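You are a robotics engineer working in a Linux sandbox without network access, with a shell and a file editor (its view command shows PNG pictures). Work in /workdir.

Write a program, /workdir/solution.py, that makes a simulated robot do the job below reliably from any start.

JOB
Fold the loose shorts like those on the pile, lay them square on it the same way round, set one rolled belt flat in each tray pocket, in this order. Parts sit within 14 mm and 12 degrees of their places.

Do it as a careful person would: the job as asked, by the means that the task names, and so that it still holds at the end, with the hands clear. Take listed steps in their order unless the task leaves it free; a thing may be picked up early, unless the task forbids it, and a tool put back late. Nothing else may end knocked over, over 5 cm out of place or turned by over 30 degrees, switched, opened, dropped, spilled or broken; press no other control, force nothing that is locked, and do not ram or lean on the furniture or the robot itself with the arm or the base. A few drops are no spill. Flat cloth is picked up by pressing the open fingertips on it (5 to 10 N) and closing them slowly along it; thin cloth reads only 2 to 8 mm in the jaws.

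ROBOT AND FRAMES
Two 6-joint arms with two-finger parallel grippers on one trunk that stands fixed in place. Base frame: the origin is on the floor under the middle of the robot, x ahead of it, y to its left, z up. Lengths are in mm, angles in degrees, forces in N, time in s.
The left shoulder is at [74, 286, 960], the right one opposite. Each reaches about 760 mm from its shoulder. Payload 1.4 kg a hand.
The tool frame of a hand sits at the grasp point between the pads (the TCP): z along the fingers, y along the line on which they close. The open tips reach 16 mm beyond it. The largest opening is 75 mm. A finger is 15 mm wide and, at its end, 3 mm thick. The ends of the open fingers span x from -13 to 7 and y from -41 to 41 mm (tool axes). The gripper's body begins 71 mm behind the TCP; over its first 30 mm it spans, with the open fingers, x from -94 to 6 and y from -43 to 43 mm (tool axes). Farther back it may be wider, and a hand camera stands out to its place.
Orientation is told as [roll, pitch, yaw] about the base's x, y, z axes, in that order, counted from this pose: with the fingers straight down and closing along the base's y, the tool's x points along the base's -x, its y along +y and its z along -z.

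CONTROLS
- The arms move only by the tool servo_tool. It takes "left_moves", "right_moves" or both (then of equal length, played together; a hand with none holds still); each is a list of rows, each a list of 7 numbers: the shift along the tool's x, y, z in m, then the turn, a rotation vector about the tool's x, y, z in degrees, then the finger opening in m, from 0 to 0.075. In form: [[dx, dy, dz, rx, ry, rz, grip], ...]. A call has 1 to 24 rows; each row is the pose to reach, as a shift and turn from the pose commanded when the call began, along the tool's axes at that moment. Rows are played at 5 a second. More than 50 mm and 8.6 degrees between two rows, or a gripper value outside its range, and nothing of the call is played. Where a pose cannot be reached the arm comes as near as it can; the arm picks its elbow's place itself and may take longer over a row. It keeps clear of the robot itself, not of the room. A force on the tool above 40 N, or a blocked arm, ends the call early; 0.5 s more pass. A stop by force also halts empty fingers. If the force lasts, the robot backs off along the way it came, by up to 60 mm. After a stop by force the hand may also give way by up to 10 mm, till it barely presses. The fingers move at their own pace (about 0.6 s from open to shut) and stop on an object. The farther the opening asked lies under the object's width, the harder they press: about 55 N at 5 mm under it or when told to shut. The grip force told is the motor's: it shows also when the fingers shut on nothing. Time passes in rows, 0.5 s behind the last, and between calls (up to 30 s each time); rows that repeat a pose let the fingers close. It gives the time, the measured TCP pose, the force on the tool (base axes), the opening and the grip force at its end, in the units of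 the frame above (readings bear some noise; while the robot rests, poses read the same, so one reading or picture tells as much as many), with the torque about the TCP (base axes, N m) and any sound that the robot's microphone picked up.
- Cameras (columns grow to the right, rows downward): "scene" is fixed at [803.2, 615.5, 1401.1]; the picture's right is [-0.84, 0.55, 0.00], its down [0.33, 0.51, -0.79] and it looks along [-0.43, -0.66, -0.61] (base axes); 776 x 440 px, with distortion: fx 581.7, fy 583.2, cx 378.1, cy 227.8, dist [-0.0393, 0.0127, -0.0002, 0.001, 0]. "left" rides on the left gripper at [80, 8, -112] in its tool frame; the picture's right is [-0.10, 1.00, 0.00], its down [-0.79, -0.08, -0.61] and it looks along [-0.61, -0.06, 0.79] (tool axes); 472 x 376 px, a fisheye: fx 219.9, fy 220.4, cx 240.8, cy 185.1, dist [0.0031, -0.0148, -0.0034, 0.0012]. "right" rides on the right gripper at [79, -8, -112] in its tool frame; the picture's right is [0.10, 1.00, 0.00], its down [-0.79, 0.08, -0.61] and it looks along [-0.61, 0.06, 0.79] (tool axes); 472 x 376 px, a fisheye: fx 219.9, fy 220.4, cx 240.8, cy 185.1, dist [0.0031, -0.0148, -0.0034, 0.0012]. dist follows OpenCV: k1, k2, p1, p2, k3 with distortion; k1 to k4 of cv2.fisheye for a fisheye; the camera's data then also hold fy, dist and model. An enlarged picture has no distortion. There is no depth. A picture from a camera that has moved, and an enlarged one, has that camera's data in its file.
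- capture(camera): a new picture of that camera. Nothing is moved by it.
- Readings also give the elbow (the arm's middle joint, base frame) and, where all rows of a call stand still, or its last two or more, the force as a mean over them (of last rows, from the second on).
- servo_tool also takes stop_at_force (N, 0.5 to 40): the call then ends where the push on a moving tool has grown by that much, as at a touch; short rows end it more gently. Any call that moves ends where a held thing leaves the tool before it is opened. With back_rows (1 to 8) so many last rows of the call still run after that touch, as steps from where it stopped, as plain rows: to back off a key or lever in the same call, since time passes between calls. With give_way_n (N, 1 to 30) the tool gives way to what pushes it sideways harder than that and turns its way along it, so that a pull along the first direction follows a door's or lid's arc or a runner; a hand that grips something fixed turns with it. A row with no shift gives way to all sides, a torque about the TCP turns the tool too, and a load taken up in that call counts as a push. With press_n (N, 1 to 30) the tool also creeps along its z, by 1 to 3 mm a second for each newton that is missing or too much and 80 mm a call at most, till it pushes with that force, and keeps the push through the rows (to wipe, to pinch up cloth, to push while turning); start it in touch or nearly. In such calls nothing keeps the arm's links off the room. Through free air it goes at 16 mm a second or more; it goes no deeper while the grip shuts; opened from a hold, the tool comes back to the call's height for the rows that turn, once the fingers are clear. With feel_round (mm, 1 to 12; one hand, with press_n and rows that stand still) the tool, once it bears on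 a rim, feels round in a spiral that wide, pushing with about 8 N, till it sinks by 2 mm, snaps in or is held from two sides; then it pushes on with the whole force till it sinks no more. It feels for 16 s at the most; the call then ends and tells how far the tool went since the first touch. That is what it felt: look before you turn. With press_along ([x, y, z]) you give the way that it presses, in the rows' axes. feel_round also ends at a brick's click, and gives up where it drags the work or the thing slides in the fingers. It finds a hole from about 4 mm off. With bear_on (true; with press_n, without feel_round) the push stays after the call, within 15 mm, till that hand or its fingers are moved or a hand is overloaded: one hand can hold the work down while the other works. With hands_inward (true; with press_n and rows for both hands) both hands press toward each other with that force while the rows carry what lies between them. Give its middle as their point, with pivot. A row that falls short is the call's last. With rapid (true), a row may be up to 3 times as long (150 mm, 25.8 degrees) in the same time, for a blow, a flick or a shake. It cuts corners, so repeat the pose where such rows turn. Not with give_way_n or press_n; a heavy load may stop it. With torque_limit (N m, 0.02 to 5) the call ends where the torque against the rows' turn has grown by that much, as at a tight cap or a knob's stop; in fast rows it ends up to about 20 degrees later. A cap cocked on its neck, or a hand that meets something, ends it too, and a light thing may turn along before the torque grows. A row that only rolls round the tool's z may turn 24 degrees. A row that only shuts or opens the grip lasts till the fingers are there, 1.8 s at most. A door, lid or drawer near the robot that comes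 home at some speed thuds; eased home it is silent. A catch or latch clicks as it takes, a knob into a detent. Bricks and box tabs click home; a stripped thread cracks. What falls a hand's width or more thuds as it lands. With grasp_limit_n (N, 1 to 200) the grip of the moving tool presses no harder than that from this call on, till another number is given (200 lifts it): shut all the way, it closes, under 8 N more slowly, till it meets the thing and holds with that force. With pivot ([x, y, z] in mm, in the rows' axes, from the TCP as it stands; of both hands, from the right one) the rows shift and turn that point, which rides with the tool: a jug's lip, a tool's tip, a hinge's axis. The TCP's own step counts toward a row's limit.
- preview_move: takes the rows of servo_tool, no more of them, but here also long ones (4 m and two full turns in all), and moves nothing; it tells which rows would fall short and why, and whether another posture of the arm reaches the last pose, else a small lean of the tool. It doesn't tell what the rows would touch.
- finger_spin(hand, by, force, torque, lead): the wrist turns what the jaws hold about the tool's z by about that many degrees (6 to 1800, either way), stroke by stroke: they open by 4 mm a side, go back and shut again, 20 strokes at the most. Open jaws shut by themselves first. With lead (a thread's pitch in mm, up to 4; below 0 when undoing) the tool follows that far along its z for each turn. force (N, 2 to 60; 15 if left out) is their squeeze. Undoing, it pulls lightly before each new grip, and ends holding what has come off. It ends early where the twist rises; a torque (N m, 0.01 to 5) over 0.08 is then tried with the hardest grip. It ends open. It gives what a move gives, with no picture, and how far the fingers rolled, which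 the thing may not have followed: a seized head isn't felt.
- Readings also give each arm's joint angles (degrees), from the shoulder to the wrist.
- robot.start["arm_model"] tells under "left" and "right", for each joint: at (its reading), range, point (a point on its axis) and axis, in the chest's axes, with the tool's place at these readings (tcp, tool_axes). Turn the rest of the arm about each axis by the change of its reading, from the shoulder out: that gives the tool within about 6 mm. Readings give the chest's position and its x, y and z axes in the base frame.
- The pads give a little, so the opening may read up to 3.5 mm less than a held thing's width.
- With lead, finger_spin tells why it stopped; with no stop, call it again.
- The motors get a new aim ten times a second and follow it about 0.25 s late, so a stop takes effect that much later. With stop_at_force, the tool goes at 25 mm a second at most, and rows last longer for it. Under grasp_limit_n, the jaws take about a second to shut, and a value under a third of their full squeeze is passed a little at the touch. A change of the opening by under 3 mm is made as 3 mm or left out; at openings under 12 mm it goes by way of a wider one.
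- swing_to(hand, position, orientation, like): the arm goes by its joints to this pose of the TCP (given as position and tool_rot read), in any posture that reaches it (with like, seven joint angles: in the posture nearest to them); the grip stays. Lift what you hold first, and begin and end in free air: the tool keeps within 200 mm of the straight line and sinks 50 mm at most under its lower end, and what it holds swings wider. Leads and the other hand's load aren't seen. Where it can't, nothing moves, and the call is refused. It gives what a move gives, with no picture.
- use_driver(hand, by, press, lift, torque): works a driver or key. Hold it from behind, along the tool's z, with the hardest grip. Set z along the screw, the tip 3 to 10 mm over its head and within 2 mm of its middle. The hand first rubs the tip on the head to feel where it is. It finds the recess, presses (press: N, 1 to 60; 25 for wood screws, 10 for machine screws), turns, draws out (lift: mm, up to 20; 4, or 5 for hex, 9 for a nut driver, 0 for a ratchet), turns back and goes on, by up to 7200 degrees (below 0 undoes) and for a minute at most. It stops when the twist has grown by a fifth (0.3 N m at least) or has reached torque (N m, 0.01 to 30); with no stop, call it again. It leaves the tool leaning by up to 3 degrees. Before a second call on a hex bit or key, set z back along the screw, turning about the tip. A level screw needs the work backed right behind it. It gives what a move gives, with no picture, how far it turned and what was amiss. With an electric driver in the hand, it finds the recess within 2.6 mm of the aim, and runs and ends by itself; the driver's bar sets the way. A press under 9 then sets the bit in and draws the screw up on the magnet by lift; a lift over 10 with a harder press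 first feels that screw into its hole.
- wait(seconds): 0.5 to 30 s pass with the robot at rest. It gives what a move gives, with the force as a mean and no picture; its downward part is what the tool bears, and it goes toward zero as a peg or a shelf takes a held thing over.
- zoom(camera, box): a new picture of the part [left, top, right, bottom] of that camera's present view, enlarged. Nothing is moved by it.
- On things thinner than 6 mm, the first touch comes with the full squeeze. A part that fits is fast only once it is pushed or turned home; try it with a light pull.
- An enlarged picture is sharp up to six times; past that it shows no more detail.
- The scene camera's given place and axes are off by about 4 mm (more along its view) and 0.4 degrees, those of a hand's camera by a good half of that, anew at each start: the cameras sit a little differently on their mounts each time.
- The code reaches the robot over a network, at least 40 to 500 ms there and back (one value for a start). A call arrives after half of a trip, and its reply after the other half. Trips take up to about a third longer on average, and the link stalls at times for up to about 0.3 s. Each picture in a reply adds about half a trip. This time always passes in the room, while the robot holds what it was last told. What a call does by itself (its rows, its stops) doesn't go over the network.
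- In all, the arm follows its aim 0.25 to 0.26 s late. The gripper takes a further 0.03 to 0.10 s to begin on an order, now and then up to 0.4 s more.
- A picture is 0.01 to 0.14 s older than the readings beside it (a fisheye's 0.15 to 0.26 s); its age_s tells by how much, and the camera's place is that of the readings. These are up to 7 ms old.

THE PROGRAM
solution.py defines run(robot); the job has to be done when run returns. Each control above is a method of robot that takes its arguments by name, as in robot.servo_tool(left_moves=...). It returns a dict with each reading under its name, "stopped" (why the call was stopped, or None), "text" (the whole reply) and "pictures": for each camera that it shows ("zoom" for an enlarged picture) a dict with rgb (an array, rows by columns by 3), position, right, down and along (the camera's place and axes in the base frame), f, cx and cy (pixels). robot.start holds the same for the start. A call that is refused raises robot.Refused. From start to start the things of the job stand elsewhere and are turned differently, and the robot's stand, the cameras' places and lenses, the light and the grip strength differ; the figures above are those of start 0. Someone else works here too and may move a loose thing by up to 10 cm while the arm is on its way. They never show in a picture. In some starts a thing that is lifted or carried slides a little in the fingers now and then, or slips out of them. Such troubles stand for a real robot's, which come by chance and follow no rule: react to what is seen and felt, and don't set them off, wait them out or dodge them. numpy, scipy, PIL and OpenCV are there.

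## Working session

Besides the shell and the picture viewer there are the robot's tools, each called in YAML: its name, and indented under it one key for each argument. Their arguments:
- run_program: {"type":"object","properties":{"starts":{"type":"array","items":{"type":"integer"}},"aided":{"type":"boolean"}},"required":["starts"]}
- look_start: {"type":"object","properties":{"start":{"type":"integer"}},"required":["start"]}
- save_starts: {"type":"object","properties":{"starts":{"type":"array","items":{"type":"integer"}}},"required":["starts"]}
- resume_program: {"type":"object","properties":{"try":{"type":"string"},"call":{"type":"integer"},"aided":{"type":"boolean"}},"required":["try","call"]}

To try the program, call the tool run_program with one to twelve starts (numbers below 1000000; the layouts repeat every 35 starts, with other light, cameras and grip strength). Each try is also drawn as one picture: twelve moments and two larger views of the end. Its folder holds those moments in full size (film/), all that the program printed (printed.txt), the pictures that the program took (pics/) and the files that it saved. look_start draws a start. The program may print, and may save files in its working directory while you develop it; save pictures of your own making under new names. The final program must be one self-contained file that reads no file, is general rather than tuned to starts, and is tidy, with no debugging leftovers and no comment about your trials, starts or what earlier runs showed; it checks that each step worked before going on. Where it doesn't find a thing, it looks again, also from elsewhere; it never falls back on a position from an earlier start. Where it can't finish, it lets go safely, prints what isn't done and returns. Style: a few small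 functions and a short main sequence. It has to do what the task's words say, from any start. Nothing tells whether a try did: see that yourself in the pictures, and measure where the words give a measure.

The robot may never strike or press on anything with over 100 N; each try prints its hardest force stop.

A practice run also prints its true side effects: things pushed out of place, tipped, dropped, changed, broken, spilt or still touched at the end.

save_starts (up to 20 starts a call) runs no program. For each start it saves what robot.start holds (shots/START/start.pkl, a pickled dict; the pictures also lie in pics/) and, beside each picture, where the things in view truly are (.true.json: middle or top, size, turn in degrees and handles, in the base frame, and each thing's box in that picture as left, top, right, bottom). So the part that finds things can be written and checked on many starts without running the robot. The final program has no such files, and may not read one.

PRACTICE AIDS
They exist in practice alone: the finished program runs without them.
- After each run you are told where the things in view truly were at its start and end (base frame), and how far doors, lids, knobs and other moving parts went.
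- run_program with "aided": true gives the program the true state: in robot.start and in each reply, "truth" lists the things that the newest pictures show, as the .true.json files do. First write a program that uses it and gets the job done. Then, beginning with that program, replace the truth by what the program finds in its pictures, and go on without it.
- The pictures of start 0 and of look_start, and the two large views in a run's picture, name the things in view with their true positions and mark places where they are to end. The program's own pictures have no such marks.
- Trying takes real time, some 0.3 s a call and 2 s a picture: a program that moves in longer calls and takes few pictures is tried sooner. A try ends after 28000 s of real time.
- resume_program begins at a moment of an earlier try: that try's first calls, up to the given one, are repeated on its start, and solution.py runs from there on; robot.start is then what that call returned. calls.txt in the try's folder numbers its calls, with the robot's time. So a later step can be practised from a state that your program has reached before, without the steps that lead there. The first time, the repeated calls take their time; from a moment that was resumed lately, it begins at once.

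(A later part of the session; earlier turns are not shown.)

```bash
cd /workdir; cat src/d_cloth.py; cat x5.py; cat dev.py
```

```text
# ---------------------------------------------------------------- cloth in pictures

SIGHT = np.array([-0.61, 0.0, 0.79])  # where a hand's camera looks, in the tool frame
WAIST = 364  # between the hands when they hold the waist's corners
PILE_TOP = TABLE + 32


def overlook(rig, hand, point, distance):
    """A picture of a point from as nearly straight above as the arm gets."""
    for tilt in range(0, 75, 5):
        rotation = tool(hand.bearing(point), tilt, 105 * hand.side)
        ray = spin(28 * np.cross(UP, rotation @ SIGHT) / np.hypot(*(rotation @ SIGHT)[:2])) @ rotation @ SIGHT
        pose = point - distance * ray - rotation @ CAMERA, rotation
        if hand.shortfall(*pose) < 3 and hand.posture(*pose)[2] > 42:
            break
    rig.move({hand: (at(hand.goal[0], max(hand.goal[0][2], 930)), None, 0)})
    rig.swing(hand, hand.posture(*pose))
    rig.move({hand: pose})
    return rig.look(hand)


def pieces(mask):
    """Outlines of the pieces of cloth in a mask, from right to left."""
    count, labels = cv2.connectedComponents(opened(mask, 20).astype(np.uint8))
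    gaps = np.array([BENCH.clearance(labels != i) for i in range(1, count)])
    masks = [mask & (gap == gaps.min(0)) & (gap < 60) for gap in gaps]
    found = [BENCH.points(outline) for own in masks for outline in outlines(own, 5000)]
    return sorted(found, key=lambda outline: outline[:, 1].mean())


def middle_of(outline):
    moments = cv2.moments(outline.astype(np.float32))
    return at(np.array([moments['m10'], moments['m01']]) / moments['m00'])


def corner(outline, heading):
    """The point of an outline that lies farthest along a heading."""
    return at(outline[(outline @ way(heading)[:2]).argmax()])


def rim(outline, point, heading):
    """Where the line from a point along a heading leaves the outline."""
    along, across = ((outline - point[:2]) @ turn('z', heading)[:2, :2]).T
    return at(point) + along[abs(across) < abs(across).min() + 5].max() * way(heading)


def outline_in(world, views, middle, z):
    """The outline of the shorts that the views show about the middle."""
    mask = (vote(views, z, is_cloth) > 0.5) & ~world.pile_area
    found = [BENCH.points(outline) for outline in outlines(mask, 1500)]
    if not found:
        raise Trouble('the shorts were lost from sight')
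    return min(found, key=lambda outline: apart(middle_of(outline), middle))


def sight_shorts(rig, world, middle, z=TABLE + 4):
    """The outline of the shorts lying about the middle, seen from both hands."""
    rig.move({hand: (at((350, middle[1] + 190 * hand.side), 1010), tool(0, 5), 0) for hand in rig.hands}, hold=1)
    return outline_in(world, [rig.look(hand) for hand in rig.hands], middle, z)


def find_loose_corner(rig, world):
    """The other corner of the waist, and the heading from there to the corner that the left hand holds."""
    held = rig.left.pose()[0]
    rig.move({rig.right: (at(held + [-280, -220, 0], 1000), tool(0, 5), 0)}, hold=1)
    outline = outline_in(world, [rig.look(rig.right)], held - [300, 0, 0], TABLE + 5)
    tip = corner(outline[np.linalg.norm(outline - held[:2], axis=1) < 385], -115)
    return tip, heading_of(held - tip)


def find_cloth(rig, world):
    """Find the heap and, to its left, the pile."""
    rig.rest(*rig.hands)
    views = [rig.look()] + [peek(rig, rig.left, at((470, y)), 330) for y in (150, 480, 800)]
    found = pieces(vote(views, TABLE + 20, is_cloth) > 0.6)
    if len(found) < 2:
        raise Trouble('the shorts and the pile were not both found')
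    world.heap, world.pile = middle_of(found[0]), middle_of(found[-1])
    world.pile_area = BENCH.clearance(~BENCH.fill(found[-1])) < 8


def peeping_corner(outline):
    """The tip of a flat corner that peeps out beside a flap on a heap's far side, and its seam's heading; or None."""
    cells, middle, corners = BENCH.cells(outline), middle_of(outline), []
    for *ends, bottom, depth in cv2.convexityDefects(cells, cv2.convexHull(cells, returnPoints=False))[:, 0]:
        flap, tip = sorted(outline[ends], key=lambda end: end[1])
        if depth * BENCH.cell / 256 > 9 and abs(heading_of(tip - middle[:2])) < 55 and apart(tip, outline[bottom]) < 30:
            corners.append((apart(tip, outline[bottom]), at(tip), (heading_of(flap - tip) + 196) % 360))
    return min(corners, key=lambda found: found[0])[1:] if corners else None


def find_tab(rig, world):
    """The corner of the waist that shows in the heap, and the heading of its side seam."""
    rig.rest(rig.left)
    tabs = []
    for offset in ((100, 20, 0), (120, 45, 0), (120, -10, 0), (80, 40, 0), (140, 20, 0)):
        view = overlook(rig, rig.left, world.heap + offset, 300)
        tab = peeping_corner(outline_in(world, [view], world.heap, TABLE + 3))
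        for other in tabs if tab else []:
            if apart(tab[0], other[0]) < 5:
                return (tab[0] + other[0]) / 2, (tab[1] + other[1]) / 2
        tabs += [tab] if tab else []
    raise Trouble('no corner of the waist shows')


# ---------------------------------------------------------------- handling cloth

def holds(hand):
    return 1 < hand.width < 15


def shut(rig, targets, **how):
    """Shut the fingers; cloth that shifts between them may end the first call early."""
    return rig.move(targets, **how) or rig.move(targets, **how)


def pinch(rig, hand, point, rotation, opening):
    """Press the open fingertips on flat cloth and shut them slowly. Tells whether they hold it."""
    position, _ = tips_at(at(point, TABLE + 1), rotation)
    rig.move({hand: (position + 150 * UP, rotation, opening)}, load=0)
    if lower(rig, hand, (position, rotation)) and rig.move({hand: (position - 4 * UP, None)}, rows=7, push=7):
        shut(rig, {hand: (None, None, 0)}, rows=7, hold=2, push=7)
    rig.move({hand: (position + 15 * UP, None)}, rows=4)
    hand.trim = np.zeros(3)
    return holds(hand)


def flip(rig, hand, goal, rotation, height):
    """Carry the pinched cloth over in an arc and let it go. Tells whether it was held to the end."""
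    start = hand.goal[0] + TIP * hand.goal[1][:, 2], hand.goal[1]
    path = []
    for angle in np.linspace(0, np.pi, 9)[1:]:
        point, turned = between(start, (at(goal, TABLE + 14), rotation), (1 - np.cos(angle)) / 2)
        path.append(tips_at(point + height * np.sin(angle) * UP, turned))
    held = rig.move({hand: path[:4]}, step=30, load=1) and rig.move({hand: path[4:]}, step=30, hold=1, load=0)
    rig.settle(hand, within=4)
    held = held and holds(hand)
    rig.move({hand: (None, None, 25)}, hold=1, load=0)
    rig.move({hand: [(hand.goal[0] + [0, -20, 80], None), (hand.goal[0] + [-60, 0, 180], None)]})
    hand.trim = np.zeros(3)
    return held


def lean_on(heading, side, bank, tilt):
    """Jaws that close across the heading, banked toward its left (side 1) or right and tilted along it."""
    return turn('z', heading) @ turn('x', side * bank) @ tool(0, tilt)


def scoop(rig, edges, opening, depth):
    """Slide each hand's lower finger under an edge, given as (point, rotation), and grip all layers."""
    def poses(inside, height, width):
        targets = {}
        for hand, (point, rotation) in edges.items():
            down = -np.sign(rotation[2, 1]) * rotation[:, 1]
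            inward = -at(down, 0) / np.hypot(*down[:2])
            tip = TIP * rotation[:, 2] + (width / 2 + 2) * down - 4 * abs(rotation[2, 0]) * UP
            targets[hand] = at(point, TABLE + height) + inside * inward - tip, rotation, width
        return targets

    ready = rig.move(poses(-22, 90, opening), load=0) and rig.move(poses(-22, 25, opening), hold=1)
    if ready:
        rig.settle(*edges)
    if (ready and rig.move(poses(-22, 0, opening), rows=5, hold=1, push=2)
            and rig.move(poses(depth, 0, opening), rows=8, hold=1, push=2)):
        shut(rig, poses(depth, 2, 0), rows=4, hold=2, push=1)
    rig.move(poses(depth - 10, 20, 0), rows=3)
    for hand in edges:
        hand.trim = np.zeros(3)
    return all(2.4 < hand.width < 20 for hand in edges)


# ---------------------------------------------------------------- spreading and folding

def hang_up(rig, world):
    """The left hand lifts the shorts by a corner of the waist, so that they fall open."""
    left = rig.left
    tip, seam = find_tab(rig, world)
    point = tip + 10 * way(seam) + 7 * way(seam + 90)
    if not pinch(rig, left, point, tool(seam - 90, left.tilt_for(point, 16) + 4), 36):
        raise Trouble('no tab')
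    y = np.clip(world.waist[1] + 100, 90, 220)
    rig.move({left: (at(tip, 850), tool(seam - 90, 40))}, step=25, load=1)
    rig.move({left: [((520, (tip[1] + y) / 2, 1100), tool(-15, 70, -45)), ((450, y, 1420), tool(-15, 105, -50))]},
             hold=2, load=3.5)
    if not holds(left):
        raise Trouble('slipped')


def draw_out(rig, world):
    """The left hand draws the hanging shorts forward along the table, the waist's edge on their right."""
    left, y = rig.left, np.clip(world.waist[1] + 100, 90, 220)
    end = np.array([world.waist[0] + 20, y, 775])
    rig.move({left: [((330, y, 1290), tool(-15, 85, -55)), ((330, y, 1130), tool(-15, 55, -60))]}, step=30, load=2.5)
    rig.move({left: [((520, y, 880), tool(-15, 40, -60)), (end, tool(-15, left.tilt_for(end), -60))]}, step=30, load=0.5)


def catch_corner(rig, world):
    """The right hand pinches the other corner of the waist."""
    right = rig.right
    tip, edge = find_loose_corner(rig, world)
    point = tip + 9 * way(edge) + 10 * way(edge + 95)
    if not pinch(rig, right, point, tool(edge, right.tilt_for(point, 16) + 4), 36):
        raise Trouble('no corner')


def lay_out(rig, world):
    """Both hands lift the shorts by the waist, draw them forward over the table's edge and let go."""
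    far, y = world.waist[:2]

    def poses(hand, stations):
        path = []
        for x, z, tilt in stations:
            point = np.array([x, y + hand.side * WAIST / 2, z])
            heading = np.clip(hand.bearing(point), -45, 55)
            path.append((point, tool(heading, max(tilt, hand.tilt_for(point) - 3), max(-90, heading - 90))))
        return path

    back = [(430, 1000, 45), (300, 1225, 62), (215, 1215, 60)]
    forth = [(215, 1180, 57), (far - 260, 990, 35), (far - 30, 790, 35), (far, 762, 35)]
    rig.move({hand: poses(hand, back) for hand in rig.hands}, step=30, hold=3, load=1.8)
    rig.move({hand: poses(hand, forth) for hand in rig.hands}, step=30, hold=1, load=0)
    held = all(map(holds, rig.hands))
    rig.move({hand: (None, None, 25) for hand in rig.hands}, hold=1)
    rig.move({hand: (hand.goal[0] + [5, -4 * hand.side, 90], None) for hand in rig.hands})
    return held


def carry_hem(rig, world):
    """Lay the left leg on the right one."""
    world.flat = outline = sight_shorts(rig, world, world.waist - [230, 0, 0])
    left, right = corner(outline, 39), corner(outline, -39)
    world.waist, world.heading = (left + right) / 2, heading_of(left - right) - 90
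    across = way(world.heading + 90)
    station = world.waist - min(410, world.waist[0] - world.edge - 28) * way(world.heading)
    start = rim(outline, station, world.heading + 90) - 14 * across
    goal = rim(outline, station, world.heading - 90) + 6 * across
    if rig.right.radius(start) < 680:
        hand, turns = rig.right, (tool(72, rig.right.tilt_for(start, 33)), tool(72, 25))
    else:
        hand, turns = rig.left, (tool(-60, 25), tool(-65, rig.left.tilt_for(goal)))
    rig.rest(rig.left if hand is rig.right else rig.right)
    if not (pinch(rig, hand, start, turns[0], 36) and flip(rig, hand, goal, turns[1], 170)):
        raise Trouble('hem')


def carry_waist(rig, world):
    """Lay the left corner of the waist on the right one."""
    outline = sight_shorts(rig, world, world.waist - [230, 100, 0], TABLE + 8)
    start = corner(outline, world.heading + 90) + 25 * way(world.heading - 70)
    goal = corner(world.flat, -39) + 9 * way(world.heading + 150)
    hand = rig.right
    rig.rest(rig.left)
    turns = [tool(hand.bearing(point) + 4, hand.tilt_for(point, 25)) for point in (start, goal)]
    if not (pinch(rig, hand, start, turns[0], 40) and flip(rig, hand, goal, turns[1], 110)):
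        raise Trouble('waist')


def smooth(rig, world):
    """Stroke the upper half's seam outward, so that it uncurls and lies on the lower one."""
    hand, outward = rig.right, way(world.heading - 90)
    for distance in (230, 120, 350):
        seam = rim(world.flat, world.waist - distance * way(world.heading), world.heading - 90)
        rotation = lean_on(world.heading, -1, 20, hand.tilt_for(seam - 75 * outward, 5))
        start, end = (tips_at(at(seam + s * outward, TABLE + 15), rotation) for s in (-75, 45))
        if lower(rig, hand, start, 0):
            rig.move({hand: end}, step=20, hold=1)
        rise(rig, hand)


def fold_across(rig, world):
    """Both hands lift the strip by its middle and lay it down again, the waist on top."""
    outline = sight_shorts(rig, world, world.waist - [230, 130, 0], TABLE + 6)
    top, crotch = (rim(outline, world.waist - s * way(world.heading), world.heading + 90) for s in (40, 230))
    heading = heading_of(top - crotch)
    station = rim(outline, top + 20 * way(heading - 90), heading) - 237 * way(heading)
    edges = {hand: (rim(outline, station, heading + 90 * hand.side), lean_on(heading, -hand.side, 45, 0))
             for hand in rig.hands}
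    if not scoop(rig, edges, 52, 13):
        raise Trouble('scoop')
    world.heading, end = -8, at((372, world.waist[1] + 70), 0)

    def poses(hand, stations):
        return [(end + s * way(world.heading) + half * way(world.heading + 90 * hand.side) + z * UP,
                 lean_on(world.heading + hand.side * yaw, -hand.side, bank, tilt))
                for s, half, z, bank, yaw, tilt in stations]

    up = [(100, 122, 900, 65, 15, 0), (230, 122, 1020, 75, 30, 0), (290, 122, 1020, 80, 35, 0)]
    down = [(280, 122, 990, 80, 35, 0), (230, 122, 950, 75, 25, 0), (75, 122, 800, 60, 5, 15),
            (35, 122, 775, 55, 0, 20), (0, 122, 770, 55, 0, 20)]
    away = [(-5, 175, 795, 55, 0, 20), (-5, 195, 850, 55, 0, 20), (-5, 195, 930, 30, 0, 10)]
    rig.move({hand: poses(hand, up) for hand in rig.hands}, step=30, hold=3, load=1.8)
    rig.move({hand: poses(hand, down) for hand in rig.hands}, step=25, hold=1, load=0)
    rig.move({hand: (None, None, 20) for hand in rig.hands}, hold=1)
    rig.move({hand: poses(hand, away) for hand in rig.hands})
    world.packet = end + 100 * way(world.heading)
for n in 'peeping_corner find_tab find_loose_corner'.split(): traced(n)
for n in 'pinch'.split(): traced(n,widths)
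def lays(rig,world):
    far,y=world.waist[:2]
    def P(st):
        out={}
        for hand in rig.hands:
            out[hand]=[]
            for x,z,tilt,half in st:
                point=np.array([x,y+hand.side*half,z]);heading=np.clip(hand.bearing(point),-45,55)
                out[hand].append((point,tool(heading,max(tilt,hand.tilt_for(point)-3),max(-90,heading-90))))
        return out
    k=int(SCENE[0]['position'][0]*10)%4
    for v in ('ABCF'*2)[k:k+4]:
        w=165 if v=='C' else 182
        end=[(far-260,990,35,w),(far-30,790,35,182),(far,762,35,182)]
        rig.move(P([(430,1000,45,w),(390,1235,66,w)]),step=35,hold=3,load=1.8)
        if v=='F':
            for _ in range(2): rig.move(P([(390,1280,75,w),(390,1235,66,w),(390,1280,75,w),(390,1235,66,w)]),step=49)
        globals()['hang'+v](rig,y)
        if v in 'AF':
            rig.move(P([(300,1225,62,w),(215,1215,60,w)]),step=30,hold=3)
            rig.move(P([(215,1180,57,w)]+end),step=30,hold=1,load=0)
        else:
            rig.move(P([(215,1205,60,w),(215,1160,55,w)]+end),step=47,hold=1,load=0.8)
        C=cloth_truth(globals()['lay'+v](rig,y));print(v,(C-[far,y,740]).astype(int).tolist())
for v in 'ABCF':
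    exec(f"def hang{v}(rig,y): return scene(rig,[390,y,1000],750)\ndef lay{v}(rig,y): return scene(rig,[450,y,750],720)")
def run(robot): steps(robot,survey,find_cloth,clear_table,hang_up,draw_out,catch_corner,lays)


# ======== development wrapper
import pickle,time,traceback
np.set_printoptions(precision=1,suppress=True,linewidth=200)
import builtins
def print(*a): builtins.print(*a,file=open('out.txt','a'),flush=True)
LOG=[];STATES=[];NOW={'t':0};T0=time.time()
_call,_look=Rig.call,Rig.look
def call(s,control,**a):
    r=_call(s,control,**a);NOW['t']=r.get('time_s',NOW['t']);NOW['r']=r
    ex=[l[:170] for l in r['text'].split('\n') if l and not l.startswith(('left_','right_','chest','time_s','left joints','right joints','truth','stops so far','hardest','stopped in'))] if control in('servo_tool','swing_to') else []
    if ex or r.get('stopped'): print('   !!',NOW['t'],control,r.get('stopped'),ex)
    return r
def look(s,hand=None,box=None):
    v=_look(s,hand,box);r=NOW['r'];pic=dict(r['pictures']['zoom' if box else v.name])
    import sys;f=sys._getframe(1);tag=f.f_code.co_name+'<'+f.f_back.f_code.co_name
    e=dict(pic=pic,cam=v.name,q=v.q,opening=v.opening,truth=r.get('truth'),t=NOW['t'],tag=tag,cal=(s.left.errors,s.right.errors,s.mounts,s.wood),pose={h.name:h.pose() for h in s.hands})
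    pic['rgb']=cv2.imencode('.png',pic['rgb'])[1]
    LOG.append(e);open('log.pkl','ab').write(pickle.dumps(e));v.truth=r.get('truth');v.index=len(LOG)-1
    return v
Rig.call,Rig.look=call,look
def say(rig,tag,*hs):
    for h in hs or rig.hands:
        p,R=h.pose();print(f"{tag} t={NOW['t']} {h.name[0]} p={p} e={p-h.goal[0]} re={twist(R@h.goal[1].T)} w={h.width} q={h.q.astype(int)}")
def mark(rig,world,name):
    st=dict(hands=[h.__dict__ for h in rig.hands],mounts=rig.mounts,wood=rig.wood,scores=rig.scores,world=world.__dict__)
    STATES.append((name,NOW['t'],pickle.dumps(st)));pickle.dump(STATES,open('states.pkl','wb'));print('==',name,'t',NOW['t'],'real',int(time.time()-T0))
def restore(robot):
    import zlib,base64
    st=pickle.loads(zlib.decompress(base64.b64decode(STATE)));rig=Rig.__new__(Rig);rig.robot=robot;rig.mounts=st['mounts'];rig.wood=st['wood'];rig.scores=st['scores']
    rig.left,rig.right=rig.hands=tuple(Hand.__new__(Hand) for _ in 'lr')
    for h,d in zip(rig.hands,st['hands']): h.__dict__=d
    world=World();world.__dict__.update(st['world']);return rig,world
def steps(robot,*fs):
    rig,world=restore(robot) if STATE else (Rig(robot),World())
    names=[f.__name__ for f in fs]
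    try:
        for f in fs[names.index(FROM) if FROM in names else 0:]:
            mark(rig,world,f.__name__);f(rig,world)
        mark(rig,world,'end')
    except Exception: print(traceback.format_exc()[-1500:]);builtins.print(traceback.format_exc()[-150:])
    rig.look()
def traced(name,after=None):
    f=globals()[name]
    def g(*a,**k):
        r=f(*a,**k)
        short=lambda x: x.name if isinstance(x,Hand) else '' if isinstance(x,(Rig,World,View)) else 'R' if getattr(x,'shape',0)==(3,3) else '..' if getattr(x,'size',0)>24 else '('+' '.join(map(short,x))+')' if isinstance(x,(tuple,list)) else '{'+' '.join(short(k)+':'+short(v) for k,v in x.items())+'}' if isinstance(x,dict) else f'{x:.1f}' if isinstance(x,float) else str(x)
        print(f"{NOW['t']:.0f} {name}",short(a),'->',short(r))
        if after: after(*a)
        return r
    globals()[name]=g
def scene(rig,p,size):
    "enlarged scene picture round a point"
    v=View(rig,None,SCENE[0]);c=v.pixels(np.array(p,float));r=size/2*v.focus[0]/np.linalg.norm(v.eye-p);H,W=v.rgb.shape[:2]
    return rig.look(None,[int(max(0,c[0]-r*1.3)),int(max(0,c[1]-r*.8)),int(min(W,c[0]+r*1.3)),int(min(H,c[1]+r*.8))])
SCENE=[]
_steps=steps
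def steps(robot,*fs):
    SCENE.append(robot.capture(camera='scene')['pictures']['scene']);_steps(robot,*fs)
def cloth_truth(*vs):
    for v in vs:
        for t in v.truth or []:
            if 'own_corners' in t: return np.array(t['own_corners'])
def widths(rig,*a): print('      w',rig.left.width,rig.right.width)
```

```bash
cd /workdir; cat src/b_things.py; cat sv.py; cat tv.py; cat mk.py
```

```text
# ---------------------------------------------------------------- belts and tray in pictures

BELT_TOP = TABLE + 36
TRAY_BOX = np.array([[x, y, z] for x in (-75, 75) for y in (-75, 75) for z in (TABLE, TABLE + 22)])
COMPASS = np.array([way(a)[:2] for a in range(0, 360, 10)])


class Grid:
    """A map of part of the table: rows run along x, columns along y."""

    def __init__(self, x_range, y_range, cell):
        self.origin, self.cell = np.array([x_range[0], y_range[0]], float), cell
        self.x, self.y = np.meshgrid(np.arange(*x_range, cell), np.arange(*y_range, cell), indexing='ij')

    def sample(self, view, z):
        """The view's colours on a level plane, and where it sees that plane."""
        pixels = view.pixels(np.dstack([self.x, self.y, 0 * self.x + z])).astype(np.float32)
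        maps = [cv2.remap(plane.astype(np.float32), pixels, None, cv2.INTER_LINEAR) for plane in view.colours()]
        steep = np.hypot(self.x - view.eye[0], self.y - view.eye[1]) < 2.6 * (view.eye[2] - z)
        return (*maps, view.clear(pixels) & steep)

    def points(self, cells):
        """Table coordinates of (column, row) cells."""
        return np.asarray(cells, float)[..., ::-1] * self.cell + self.origin

    def cells(self, points):
        return np.round((np.asarray(points)[..., :2] - self.origin) / self.cell)[..., ::-1].astype(np.int32)

    def fill(self, polygon):
        return cv2.fillPoly(np.zeros(self.x.shape, np.uint8), [self.cells(polygon)], 1) > 0

    def clearance(self, free):
        return cv2.distanceTransform(np.pad(free, 1).astype(np.uint8), cv2.DIST_L2, 5)[1:-1, 1:-1] * self.cell


BENCH = Grid((100, 1000), (-900, 1200), 2.0)


def outlines(mask, least=0):
    found = cv2.findContours(mask.astype(np.uint8), cv2.RETR_EXTERNAL, cv2.CHAIN_APPROX_NONE)[0]
    return [contour[:, 0] for contour in found if cv2.contourArea(contour) >= least]


def disc(radius):
    x, y = np.ogrid[-int(radius):int(radius) + 1, -int(radius):int(radius) + 1]
    return (np.hypot(x, y) <= radius + 0.3).astype(np.uint8)


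def closed(mask, radius):
    return cv2.morphologyEx(mask.astype(np.uint8), cv2.MORPH_CLOSE, disc(radius)) > 0


def opened(mask, radius):
    return cv2.morphologyEx(mask.astype(np.uint8), cv2.MORPH_OPEN, disc(radius)) > 0


def ring_mean(plane, inner, outer):
    x, y = np.ogrid[-outer:outer + 1, -outer:outer + 1]
    ring = ((np.hypot(x, y) >= inner) & (np.hypot(x, y) <= outer)).astype(np.float32)
    return cv2.filter2D(plane.astype(np.float32), -1, ring / ring.sum())


def find_belts(view, top=BELT_TOP):
    """The tops of the belts that lie flat: olive rings round a dark hole."""
    light, red, yellow, seen = BENCH.sample(view, top)
    olive = (red < -0.07) & (yellow - red > 0.04) & (light < -0.15) & seen
    hole = ring_mean(light, 6, 10) - ring_mean(light, 0, 3)
    share = ring_mean(olive, 5, 10)
    scores = np.where((share > 0.8) & (ring_mean(olive, 17, 19) < 0.5) & (hole > 0.15), hole + 4 * share, 0)
    tops = []
    while scores.max() > 0:
        peak = np.unravel_index(scores.argmax(), scores.shape)
        near = tuple(slice(max(0, i - 4), i + 5) for i in peak)
        weights = np.maximum(hole[near] - hole[near].max() / 2, 0)
        tops.append(at([np.average(grid[near], weights=weights) for grid in (BENCH.x, BENCH.y)], top))
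        scores[np.hypot(BENCH.x - tops[-1][0], BENCH.y - tops[-1][1]) < 45] = 0
    return tops


def fit_tray(view, outline):
    """Middle and heading of a tray whose silhouette is the outline, or None."""
    level = TRAY_BOX[:, 2].mean()
    seen = view.on_plane(outline, level)[:, :2]
    middle, size, angle = cv2.minAreaRect(seen.astype(np.float32))
    if min(size) < 110 or max(size) > 280:
        return None

    def misses(x):
        rays = TRAY_BOX @ turn('z', x[2]).T * [x[3], x[3], 1] + at(x, 0) - view.eye
        cast = view.eye + rays * (level - view.eye[2]) / rays[:, 2:]
        hidden = (cast[:, :2] @ COMPASS.T).max(0) - (seen @ COMPASS.T).max(0)
        return np.r_[np.where(hidden > 0, 2 * np.log1p(abs(hidden) / 2), hidden), 60 * (x[3] - 1)]

    fit = least_squares(misses, [*middle, angle, 1], x_scale=[1, 1, 1, 0.01], loss='soft_l1', max_nfev=25)
    good = abs(fit.x[3] - 1) < 0.18 and np.percentile(abs(fit.fun), 70) < 3.5
    return (at(fit.x, level), fit.x[2]) if good and 100 < fit.x[0] < 950 else None


def find_trays(view):
    """The tray as [(middle, heading)] if the picture shows it whole."""
    _, red, yellow = view.colours()
    hulls = [cv2.convexHull(outline)[:, 0] for outline in outlines(closed((red > 0.2) & (yellow > -0.05), 2), 200)]
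    fits = [fit_tray(view, hull) for hull in hulls if view.clear(hull).all() and view.rays(hull)[:, 2].max() < -0.3]
    return [fit for fit in fits if fit]


def gather(points, radius):
    """Middles of the clusters of points, the fullest first."""
    points, middles = np.array(points).reshape(-1, 3), []
    while len(points):
        near = np.linalg.norm(points[:, None] - points, axis=2) < radius
        middles.append(np.median(points[near[near.sum(1).argmax()]], axis=0))
        points = points[np.linalg.norm(points - middles[-1], axis=1) > max(radius, 40)]
    return middles


# ---------------------------------------------------------------- calibration

POSTURES = [(-39, -20, 150, -8, 47, -86), (-16, -15, 99, 31, 84, -83), (22, 7, 122, -4, 96, -76),
            (31, 3, 90, 72, 110, -47), (-8, 49, 44, 81, 82, -105), (-27, 29, 76, 79, 87, 7),
            (14, 47, 51, 54, 111, 38), (28, 0, 106, 54, 131, 75), (7, -2, 148, -28, 110, 100),
            (6, 2, 103, 70, 88, 86), (-41, 13, 78, 58, 42, 53)]
ARM_SPREAD = [0.6, 0.8, 0.8, 2.5, 2.5, 2.5, 0.001, 0.05, 0.05, 0.15, 0.3, 0.3, 2.5, 2, 2.5]
SPREADS = np.array(2 * ARM_SPREAD + 2 * [0.25, 0.25, 0.25, 2, 2, 2] + [0.3, 0.3, 0.3, 4, 4, 6])


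def set_errors(rig, scores):
    """Share out the errors, given in units of their spreads. Straight ahead, an arm is read almost truly."""
    rig.scores, values = scores, scores * SPREADS
    for hand, own in zip(rig.hands, values[:30].reshape(2, 15)):
        ahead = np.array([0, 25, 75, 80, 90, 0])
        moved = hand.forward(ahead + own[:6])[0] - hand.forward(ahead)[0]
        hand.errors = np.r_[own[:12], own[12:] - moved[:3, 3]]
    rig.mounts = dict(zip(('left', 'right', 'scene'), values[30:].reshape(3, 6)))


def sightings(views, marks, gate):
    """(view, index of the mark, ray in the camera's axes) for each belt or tray seen near a mark."""
    for view, points in views:
        for point in points:
            index = np.linalg.norm(marks - point, axis=1).argmin()
            if np.linalg.norm(marks[index] - point) < gate:
                ray = (point - view.eye) @ view.axes
                yield view, index, ray / np.linalg.norm(ray)


def robust_fit(misses, x, weights, scale):
    """Gauss-Newton on rows of misses, heeding outliers less; weights hold x near zero."""
    for _ in range(3):
        miss = misses(x)
        slopes = np.stack([(misses(x + 1e-3 * unit) - miss) / 1e-3 for unit in np.eye(len(x))], -1)
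        step = np.zeros(len(x))
        for _ in range(15):
            trust = 1 / (1 + ((miss + slopes @ step) ** 2).sum(1) / scale ** 2)
            normal = np.einsum('n,nki,nkj->ij', trust, slopes, slopes, optimize=True) + np.diag(weights)
            step = -np.linalg.solve(normal, np.einsum('n,nki,nk->i', trust, slopes, miss) + weights * x)
        x = x + step
    return x


def adjust(rig, marks, seen, scale):
    """Fit the errors of the arms and cameras, and the marks, to the sightings."""
    groups = []
    for hand in (*rig.hands, None):
        own = [(view.told, view.q, index, ray) for view, index, ray in seen if view.hand is hand]
        groups += [(hand, *map(np.array, zip(*own)))] if own else []

    def misses(x):
        set_errors(rig, x[:48])
        places, parts = marks + x[48:].reshape(-1, 2) @ np.eye(2, 3), []
        for hand, told, q, index, rays in groups:
            mount = rig.mounts[hand.name if hand else 'scene']
            poses = told @ frame(mount[3:], spin(mount[:3]))
            poses = hand.correction(q) @ poses if hand else poses
            local = ((places[index] - poses[:, :3, 3])[:, None] @ poses[:, :3, :3])[:, 0]
            parts.append((local / np.linalg.norm(local, axis=1)[:, None] - rays) / 0.003)
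        return np.vstack(parts)

    loose = np.zeros(2 * len(marks))
    x = robust_fit(misses, np.r_[rig.scores, loose], np.r_[np.ones(48), loose + 1e-5], scale)
    set_errors(rig, x[:48])
    return marks + x[48:].reshape(-1, 2) @ np.eye(2, 3)


def fit_views(rig, views, passes):
    """Adjust in passes of (gate, scale); gives the belts' places."""
    for gate, scale in passes:
        belts = [find_belts(view) for view in views]
        trays = [[middle for middle, _ in find_trays(view)] for view in views]
        trusted = 1 if gate > 40 and len(belts[0]) >= 3 else len(views)
        marks = np.array(gather(sum(belts[:trusted], []), gate / 2)[:4] + gather(sum(trays, []), gate)[:1])
        if len(marks) < 3:
            raise Trouble('the belts and the tray were not found')
        seen = list(sightings(zip(views, map(list.__add__, belts, trays)), marks, gate))
        marks = adjust(rig, marks, seen, scale)
        for view in views:
            view.correct()
    return [mark for mark in marks if mark[2] == BELT_TOP]


def tour(rig, hand, middle):
    """Pictures of the things from many postures of one arm."""
    facing = np.clip(hand.bearing(middle), -50, 50) * hand.axes[0, 2]
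    views = [rig.look(hand) for posture in POSTURES if rig.swing(hand, np.add(posture, [facing, 0, 0, 0, 0, 0]))]
    rig.rest(hand)
    return views
# sv.py run starts tags [scale]: raw pictures with true corners
from off import *
run=sys.argv[1];S=list(map(int,sys.argv[2].split(',')));tags=sys.argv[3].split(',');ims=[];lab=[]
for s in S:
    rig,V=replay(run,s)
    for tag in tags:
        W=[v for v in V if tag in v.e['tag']];im=np.zeros((300,400,3),np.uint8)
        if W:
            v=W[-1];im=(255*(v.rgb[...,::-1]/255.)**.8).astype(np.uint8).copy()
            for t in v.truth or []:
                for k,q in enumerate(t.get('own_corners',[])): cv2.circle(im,tuple(map(int,v.pixels(q))),3,[(0,0,255),(0,255,0),(0,255,255),(255,0,255)][k],-1)
            k=min(1,472/im.shape[1]*(1.25 if not v.hand else 1));im=cv2.resize(im,None,fx=k,fy=k,interpolation=cv2.INTER_AREA)
        ims.append(im);lab.append(f'{s} {tag}')
mont(ims,'v/a.png',len(tags) if len(tags)>2 else 3*len(tags) if len(tags)==1 else 4,float(sys.argv[4]) if len(sys.argv)>4 else .8,lab)
# tv.py run starts tagfilter : ortho mosaics of the logged pairs
from off import *
run=sys.argv[1];S=list(map(int,sys.argv[2].split(',')));tags=sys.argv[3].split(',');box=eval(sys.argv[4]) if len(sys.argv)>4 else (160,800,-400,520);cell=float(sys.argv[5]) if len(sys.argv)>5 else 2.4
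def ortho(vs,box,cell,z=745):
    G=Grid(box[:2],box[2:],cell);acc=np.zeros((*G.x.shape,3));W=np.full(G.x.shape,1e-30)
    for v in vs:
        px=v.pixels(np.dstack([G.x,G.y,0*G.x+z])).astype(np.float32)
        im=cv2.remap(v.rgb[...,::-1].copy(),px,None,cv2.INTER_CUBIC)/np.exp(v.rig.wood[v.name][::-1])*[150,180,205]
        w=v.clear(px)*(500/np.hypot(np.hypot(G.x-v.eye[0],G.y-v.eye[1]),v.eye[2]-z))**16;acc+=im*w[...,None];W+=w
    im=np.clip(255*(np.maximum(acc/W[...,None],0)/255)**.8,0,255).astype(np.uint8)
    for v in vs[-1:]:
        for t in v.truth or []:
            for k,q in enumerate(t.get('own_corners',[])): cv2.circle(im,tuple(map(int,G.cells(np.array(q)))),2,[(0,0,255),(0,255,0),(0,255,255),(255,0,255)][k],-1)
    return im[::-1,::-1].copy()
ims=[];lab=[]
for s in S:
    rig,V=replay(run,s)
    for tag in tags:
        W=[v for v in V if tag in v.e['tag']][-2:]
        ims.append(ortho(W,box,cell));lab.append(f'{s} {tag}')
mont(ims,'v/a.png',len(tags) if len(tags)>1 else 3,1,lab)
#!/usr/bin/env python3
# mk.py exp.py [run stage]
import sys,glob,pickle,zlib,base64
st=fr=None
if len(sys.argv)>2:
    R=glob.glob(f'runs/{sys.argv[2]}*')[0];calls=[l.split() for l in open(R+'/calls.txt')];fr=sys.argv[3]
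    S=[s for s in pickle.load(open(R+'/states.pkl','rb')) if s[0]==fr][-1];st=base64.b64encode(zlib.compress(S[2])).decode()
    print(R,'call',max([int(l[0]) for l in calls if float(l[1])<=S[1]+0.05]),'t',S[1])
    if len(sys.argv)>4: fr=sys.argv[4]
src='\n\n'.join(open(f).read() for f in sorted(glob.glob('src/[a-z]_*.py')))
open('solution.py','w').write(src if sys.argv[1]=='final' else src+open('dev.py').read()+f'STATE={st!r}\nFROM={fr!r}\n'+open(sys.argv[1]).read())
```

```bash
cd /workdir; cat src/c_parts.py
```

```text
# ---------------------------------------------------------------- the table

CORNERS = np.array([[1, 1, 0], [1, -1, 0], [-1, -1, 0], [-1, 1, 0]])
SEAM = np.array([[30, 215], [-100, 245], [-180, 278], [-330, 325], [-480, 325]])  # from the waist's middle, with room
CAMERA = np.array([80, 0, -112])  # in the tool frame
REACHES = (655, 690)  # from an arm's base to a belt: with ease, and at most


class World:
    """What is known of the table and the things on it."""
    belts = tray = home = edge = free = waist = None


def square(middle, heading, half):
    return at(middle) + half * CORNERS @ turn('z', heading).T


def distances(point):
    return np.hypot(BENCH.x - point[0], BENCH.y - point[1])


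def cheapest(costs, allowed, z):
    best = np.unravel_index(np.where(allowed, costs, np.inf).argmin(), costs.shape)
    return np.array([BENCH.x[best], BENCH.y[best], z])


def aim(hand, point, distance):
    """A pose with the fingers pointing at the point, from as nearly above as the arm gets."""
    rotations = [tool(hand.bearing(point), tilt) for tilt in range(10, 70, 5)]
    poses = [(point - distance * rotation[:, 2], rotation) for rotation in rotations]
    return next((pose for pose in poses if hand.shortfall(*pose) < 3), None) or aim(
        hand, at(hand.base + 0.9 * (point - hand.base), point[2]), distance)


def peek(rig, hand, point, distance=170):
    rig.move({hand: aim(hand, point, distance)}, hold=1)
    return rig.look(hand)


def search(rig, point, distances):
    """Views of a point from the right hand, then of the table from the scene camera and from the hand."""
    for distance in distances:
        yield peek(rig, rig.right, point, distance)
    rig.rest(*rig.hands)
    yield rig.look()
    for y in (-500, -300, -100, 100):
        yield peek(rig, rig.right, at((520, y)), 330)


def vote(views, z, test):
    """Where on a level plane most views, the nearer ones counting more, pass a colour test."""
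    passed = total = 1e-30
    for view in views:
        *colours, seen = BENCH.sample(view, z)
        weight = seen * (1 if view.hand else 16) / np.hypot(distances(view.eye), view.eye[2] - z) ** 4
        passed, total = passed + weight * test(*colours), total + weight
    return (passed - 1e-30) / total


def is_wood(light, red, yellow):
    return (red + yellow > -0.13) & (red < 0.09) & (abs(yellow) < 0.13) & (light > -0.6)


def is_cloth(light, red, yellow):
    """Clearly bluer than grey, or a paler sheen right beside that."""
    blue = -red - yellow
    typical = np.median(np.r_[blue[(blue > 0.52) & (light > -1.6)], 0.65])
    sure = opened((cv2.blur(blue, (3, 3)) > 0.75 * typical) & (yellow < -0.15), 2)
    return (cv2.dilate(sure.astype(np.uint8), disc(4)) > 0) & (blue > 0.45 * typical)


def sight_tray(views, near):
    """The tray's middle and heading; of its four like headings, the one nearest to near."""
    trays = [tray for view in views for tray in find_trays(view)]
    if not trays:
        return None
    middle = gather([place for place, _ in trays], 10)[0]
    turns = [heading for place, heading in trays if apart(place, middle) < 15]
    heading = np.degrees(np.angle(np.exp(4j * np.radians(turns)).sum())) / 4
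    return middle, near + wrap(heading - near, 90)


def map_table(world, views):
    """Where the table is free, or will be once the belts, the tray and the heap are moved."""
    wood = vote(views, TABLE + 8, is_wood) > 0.6
    rows = wood[:, (BENCH.y[0] > -200) & (BENCH.y[0] < 500)].mean(1)
    world.edge = BENCH.x[np.argmax(rows > 0.5), 0]
    cloth = opened(vote(views, TABLE + 8, is_cloth) > 0.3, 10)
    loose = BENCH.fill(square(*world.tray, 90)) | (BENCH.clearance(~cloth) < 40)
    for belt in world.belts:
        loose |= distances(belt) < 45
    taken = ~(wood | loose) & (BENCH.x > world.edge + 20)
    taken &= opened(taken, 4) | (BENCH.clearance(~loose) > 30)
    taken = cv2.morphologyEx(taken.astype(np.uint8), cv2.MORPH_CLOSE, np.ones((1, 71), np.uint8))
    world.free = ~closed(taken, 12) & (BENCH.x > world.edge + 20) & (BENCH.y > BENCH.y.min())


def survey(rig, world):
    """Calibrate the arms and cameras on the belts and the tray, and map the table."""
    rig.move({hand: (None, None, 0) for hand in rig.hands})
    rig.rest(*rig.hands)
    views = [rig.look()]
    things = find_belts(views[0]) + [middle for middle, _ in find_trays(views[0])]
    middle = np.median(things, axis=0) if things else at((500, 0))
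    for hand in rig.hands[::-1]:
        views += tour(rig, hand, middle)
    for y in (middle[1] - 250, -650):
        place = np.array([400, y, 1080])
        rig.move({rig.right: (place, tool(rig.right.bearing(place), 0))})
        views.append(rig.look(rig.right))
    world.belts = fit_views(rig, views, [(70, 8), (24, 3), (14, 1.5)])
    world.tray = world.home = sight_tray(views, 0)
    if len(world.belts) < 4 or not world.tray:
        raise Trouble('the four belts and the tray were not all found')
    map_table(world, views)


def filling_place(hand, world):
    """Where the tray can be filled: at home, or a straight push short of it. Gives the push too."""
    middle, heading = world.home
    pushes = sorted(heading + 90 * np.arange(-2, 3), key=lambda push: abs(wrap(push - hand.bearing(middle))))[:2]
    for reach, short, push in product(REACHES, [0, *range(20, 200, 5)], pushes):
        place = middle - short * way(push)
        if (max(map(hand.radius, square(place, heading, 36))) < reach + 12 * (short == 0)
                and (short == 0 or world.free[BENCH.fill(square(place, heading, 80))].all())):
            return place, push
    raise Trouble('the tray stands out of reach')


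def tray_spot(hand, world, area):
    """Where the tray can wait beside the area, or None."""
    if not area[BENCH.fill(square(*world.tray, 78))].any():
        return world.tray
    room = cv2.erode((world.free & ~area).astype(np.uint8), np.ones((81, 81), np.uint8)) > 0
    room &= (abs(BENCH.y - world.waist[1] + 350) < 150) & (distances(hand.base) < 715)
    if room.any():
        costs = distances(hand.base) - 5 * np.minimum(BENCH.clearance(room), 16)
        return cheapest(costs, room, TABLE), world.tray[1] - wrap(world.tray[1], 90)


def belt_spots(hand, world, barred, reach):
    """Where the belts in the barred part of the table can wait outside it, or None."""
    radii, room = distances(hand.base), BENCH.clearance(world.free)
    beside = BENCH.clearance(~barred)
    usable = (room > 50) & (beside > 30) & (radii > 280) & (radii < reach)
    places, spots = list(world.belts), {}
    for i in sorted(range(4), key=lambda i: hand.radius(places[i])):
        if beside[tuple(BENCH.cells(places[i])[::-1])] < 26:
            allowed = usable & np.all([distances(place) > 82 for place in places[:i] + places[i + 1:]], axis=0)
            if not allowed.any():
                return None
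            places[i] = spots[i] = cheapest(radii - 0.4 * BENCH.y - 5 * np.minimum(room, 68), allowed, BELT_TOP)
    return spots


def lay_area(waist, margin=0):
    """The table that the spread shorts take up, with a margin on their right for the hand."""
    right = SEAM * [1, -1] - margin * np.outer([0.4, 0.6, 1, 1, 1], [0, 1])
    return BENCH.fill(np.r_[SEAM, right[::-1]] + waist[:2])


def plan_table(hand, world):
    """Choose where the shorts are spread out. Gives the waiting places of the tray and the belts."""
    fixed = ~world.free & (BENCH.x > world.edge + 110)
    for y in range(-60, 201, 10):
        world.waist = at((max(680, world.edge + 425), y))
        if (lay_area(world.waist, 70) & fixed & (BENCH.y < y)).sum() < 25:
            break
    trays = [world.home, (filling_place(hand, world)[0], world.home[1])]
    for margin, reach in product((70, 45, 20, 0), REACHES):
        spot = tray_spot(hand, world, lay_area(world.waist, margin))
        if spot:
            barred = np.any([BENCH.fill(square(*tray, 92)) for tray in trays + [spot]], axis=0)
            barred |= lay_area(world.waist, margin + 20) | (BENCH.y > world.waist[1])
            spots = belt_spots(hand, world, barred, reach)
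            if spots is not None:
                return spot, spots
    raise Trouble('there is no room to spread out the shorts')


# ---------------------------------------------------------------- handling the belts and the tray

def strain(hand, world, pose):
    """Zero for a pose in reach that keeps the hand off the robot's base and its camera off the things."""
    camera, wrist = pose[0] + pose[1] @ CAMERA, pose[0] - 200 * pose[1][:, 2]
    crowded = camera[2] < TABLE + 58 and (any(apart(belt, camera) < 60 for belt in world.belts)
                                          or not world.free[distances(camera) < 35].all())
    return (max(0, hand.shortfall(*pose) - 2) + max(0, 205 - min(wrist[0], camera[0]))
            + max(0, TABLE + (58 if crowded else 20) - camera[2]))


def lower(rig, hand, pose, opening=None):
    """Come down on a pose from straight above."""
    position, rotation = pose
    ready = rig.move({hand: [(position + 65 * UP, rotation, opening), (position + 24 * UP, None)]}, hold=1)
    if ready:
        rig.settle(hand, within=1.5)
    return ready and rig.move({hand: pose}, rows=3, hold=1)


def rise(rig, hand, height=65, opening=None):
    """Open or shut the fingers, then go straight up."""
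    if opening is not None:
        rig.move({hand: (None, None, opening)})
    risen = rig.move({hand: (hand.goal[0] + height * UP, None)}, rows=3)
    hand.trim = np.zeros(3)
    return risen


def sight_belt(rig, world, index):
    """Look for one belt from above its last known place, then from farther off."""
    others = world.belts[:index] + world.belts[index + 1:]
    for view in search(rig, world.belts[index], (170, 320)):
        found = [belt for belt in find_belts(view) if all(apart(belt, other) > 30 for other in others)]
        if found:
            return min(found, key=lambda belt: apart(belt, world.belts[index]))
    raise Trouble('a belt was lost from sight')


def belt_grip(hand, world, top, tilt):
    """(strain, pose) of the easiest grip on a flat belt at that tilt."""
    grips = []
    for swing in (0, -45, 45, -90, 90):
        heading = hand.bearing(top) + swing
        pose = tips_at(top + 5 * way(heading) - 15 * UP, tool(heading, tilt))
        grips.append((strain(hand, world, pose) + abs(swing) / 45, pose))
        if grips[0][0] == 0 or hand.radius(top) > 400:
            break
    return min(grips, key=lambda grip: grip[0])


def belt_poses(hand, world, start, goal):
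    """Poses for taking a belt and setting it down, as like in tilt as can be."""
    tilts = np.arange(0, 56, 5)
    picks, places = ([belt_grip(hand, world, top, tilt) for tilt in tilts] for top in (start, goal))
    costs = [[3 * (pick[0] + place[0]) for place in places] for pick in picks]
    costs += abs(tilts[:, None] - tilts) + 0.1 * abs(tilts - 30)
    i, j = np.unravel_index(costs.argmin(), costs.shape)
    return picks[i][1], places[j][1]


def carry_belt(rig, hand, world, index, goal):
    """One try at setting a belt down with its top at the goal."""
    pick, place = belt_poses(hand, world, world.belts[index], goal)
    held = lower(rig, hand, pick, 75) and rise(rig, hand, opening=0) and 46 < hand.width < 62
    if held:
        held = lower(rig, hand, place) and 46 < hand.width < 62
        world.belts[index] = goal if held else at(hand.pose()[0], BELT_TOP)
    rise(rig, hand, opening=63 if held else 75)
    if not held:
        rig.rest(hand)


def hand_over(rig, world, index):
    """The left hand brings a belt to free table that the right hand reaches easily."""
    room = BENCH.clearance(world.free & ~BENCH.fill(square(*world.tray, 90)))
    for other in world.belts:
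        room = np.minimum(room, distances(other) - 30)
    reaches = np.maximum(distances(rig.left.base), distances(rig.right.base))
    rig.rest(rig.right)
    carry_belt(rig, rig.left, world, index, cheapest(reaches, (room > 70) & (BENCH.x > 400), BELT_TOP))
    rig.rest(rig.left)


def bring_belt(rig, world, index, goal):
    """Find a belt afresh and, unless it is at the goal, try once to carry it there. Tells whether it was."""
    for _ in range(2):
        known, world.belts[index] = world.belts[index], sight_belt(rig, world, index)
        if apart(world.belts[index], known) < 40:
            break
    if goal[2] == BELT_TOP and apart(world.belts[index], goal) < 12:
        return True
    if rig.right.radius(world.belts[index]) > REACHES[1]:
        hand_over(rig, world, index)
    else:
        carry_belt(rig, rig.right, world, index, goal)
    return False


def check_tray(rig, world):
    """Look for the tray from above its last known place, then from elsewhere. Gives the view."""
    for view in search(rig, world.tray[0], (300, 380)):
        tray = sight_tray([view], world.tray[1])
        if tray:
            world.tray = tray
            return view
    raise Trouble('the tray was lost from sight')


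def tray_poses(hand, world, goal):
    """Poses for holding the tray by a wall or a divider, where it stands and at the goal."""
    options = []
    for quarter in range(0, 360, 90):
        if abs(wrap(world.tray[1] + quarter - hand.bearing(world.tray[0]))) < 70:
            for side, tilt in product((0, 73, -73), range(25, 56, 5)):
                poses = [tips_at(at(middle, TABLE + 10) + turn('z', heading + quarter) @ [-38, side, 0],
                                 tool(heading + quarter, tilt)) for middle, heading in (world.tray, goal)]
                options.append((sum(strain(hand, world, pose) for pose in poses) + abs(side) / 40 + tilt / 50, poses))
    return min(options, key=lambda option: option[0])[1]


def move_tray(rig, world, goal):
    """Carry the empty tray till it is seen at the goal."""
    hand = rig.right
    for _ in range(6):
        check_tray(rig, world)
        if apart(world.tray[0], goal[0]) < 8 and abs(world.tray[1] - goal[1]) < 5:
            return
        pick, place = tray_poses(hand, world, goal)
        held = lower(rig, hand, pick, 34) and rise(rig, hand, opening=0) and hand.width > 0.5
        if held:
            held = lower(rig, hand, place)
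            world.tray = at(goal[0] + hand.pose()[0] - place[0]), goal[1]
        rise(rig, hand, opening=30)
        if not held:
            rig.rest(hand)
    raise Trouble('the tray could not be moved')


def push_tray(rig, world, heading):
    """Slide the filled tray along the heading to its home, with the open fingers on its near wall."""
    hand, ends = rig.right, [world.tray[0] - 95 * way(heading), world.home[0] - 80 * way(heading)]
    options = [[tips_at(at(end, TABLE + 6), tool(heading, tilt)) for end in ends] for tilt in range(25, 56, 5)]
    start, end = min(options, key=lambda poses: sum(strain(hand, world, pose) for pose in poses))
    if lower(rig, hand, start, 75) and rig.move({hand: end}, step=10, hold=1):
        rig.settle(hand)
        rig.move({hand: (end[0] - 15 * way(heading), None)}, rows=2)
        world.tray = world.home
    rise(rig, hand)


def clear_table(rig, world):
    """Set the belts and the tray aside, to make room for the shorts."""
    spot, spots = plan_table(rig.right, world)
    for index, goal in spots.items():
        if not any(bring_belt(rig, world, index, goal) for _ in range(6)):
            raise Trouble('a belt could not be set aside')
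    if spot is not world.tray:
        move_tray(rig, world, spot)
    rig.rest(rig.right)


def check_pockets(rig, world):
    """Look at the tray. Gives its empty pockets and the indices of the belts that are in none."""
    found = find_belts(check_tray(rig, world), BELT_TOP + 4)
    pockets = [at(pocket, BELT_TOP + 4) for pocket in square(*world.tray, 36)]
    seated = [pocket for pocket in pockets if any(abs(turn('z', -world.tray[1]) @ (belt - pocket)).max() < 10 for belt in found)]
    gaps = np.reshape([apart(belt, pocket) for belt in world.belts for pocket in seated], (4, -1))
    matches = dict(zip(*linear_sum_assignment(gaps)))
    for index, pocket in matches.items():
        world.belts[index] = seated[pocket]
    return [pocket for pocket in pockets if not any(pocket is other for other in seated)], set(range(4)) - set(matches)


def fill_tray(rig, world):
    """Bring the tray back and set a belt in each pocket, the far ones first."""
    hand, pushes = rig.right, 0
    place, heading = filling_place(hand, world)
    move_tray(rig, world, (place, world.home[1]))
    for _ in range(14):
        empty, loose = check_pockets(rig, world)
        if empty:
            index = max(loose, key=lambda i: (apart(world.belts[i], world.tray[0]) < 110, hand.radius(world.belts[i])))
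            bring_belt(rig, world, index, max(empty, key=hand.radius))
        elif (world.home[0] - world.tray[0]) @ way(heading) > 12 and pushes < 2:
            push_tray(rig, world, heading)
            pushes += 1
        else:
            return rig.rest(hand)
    raise Trouble('not every pocket has its belt')
```

```bash
cd /workdir; python3 sv.py 063 5,9,14,30,2,18 layA,layB,layC,layF
```

```text
(no output)
```

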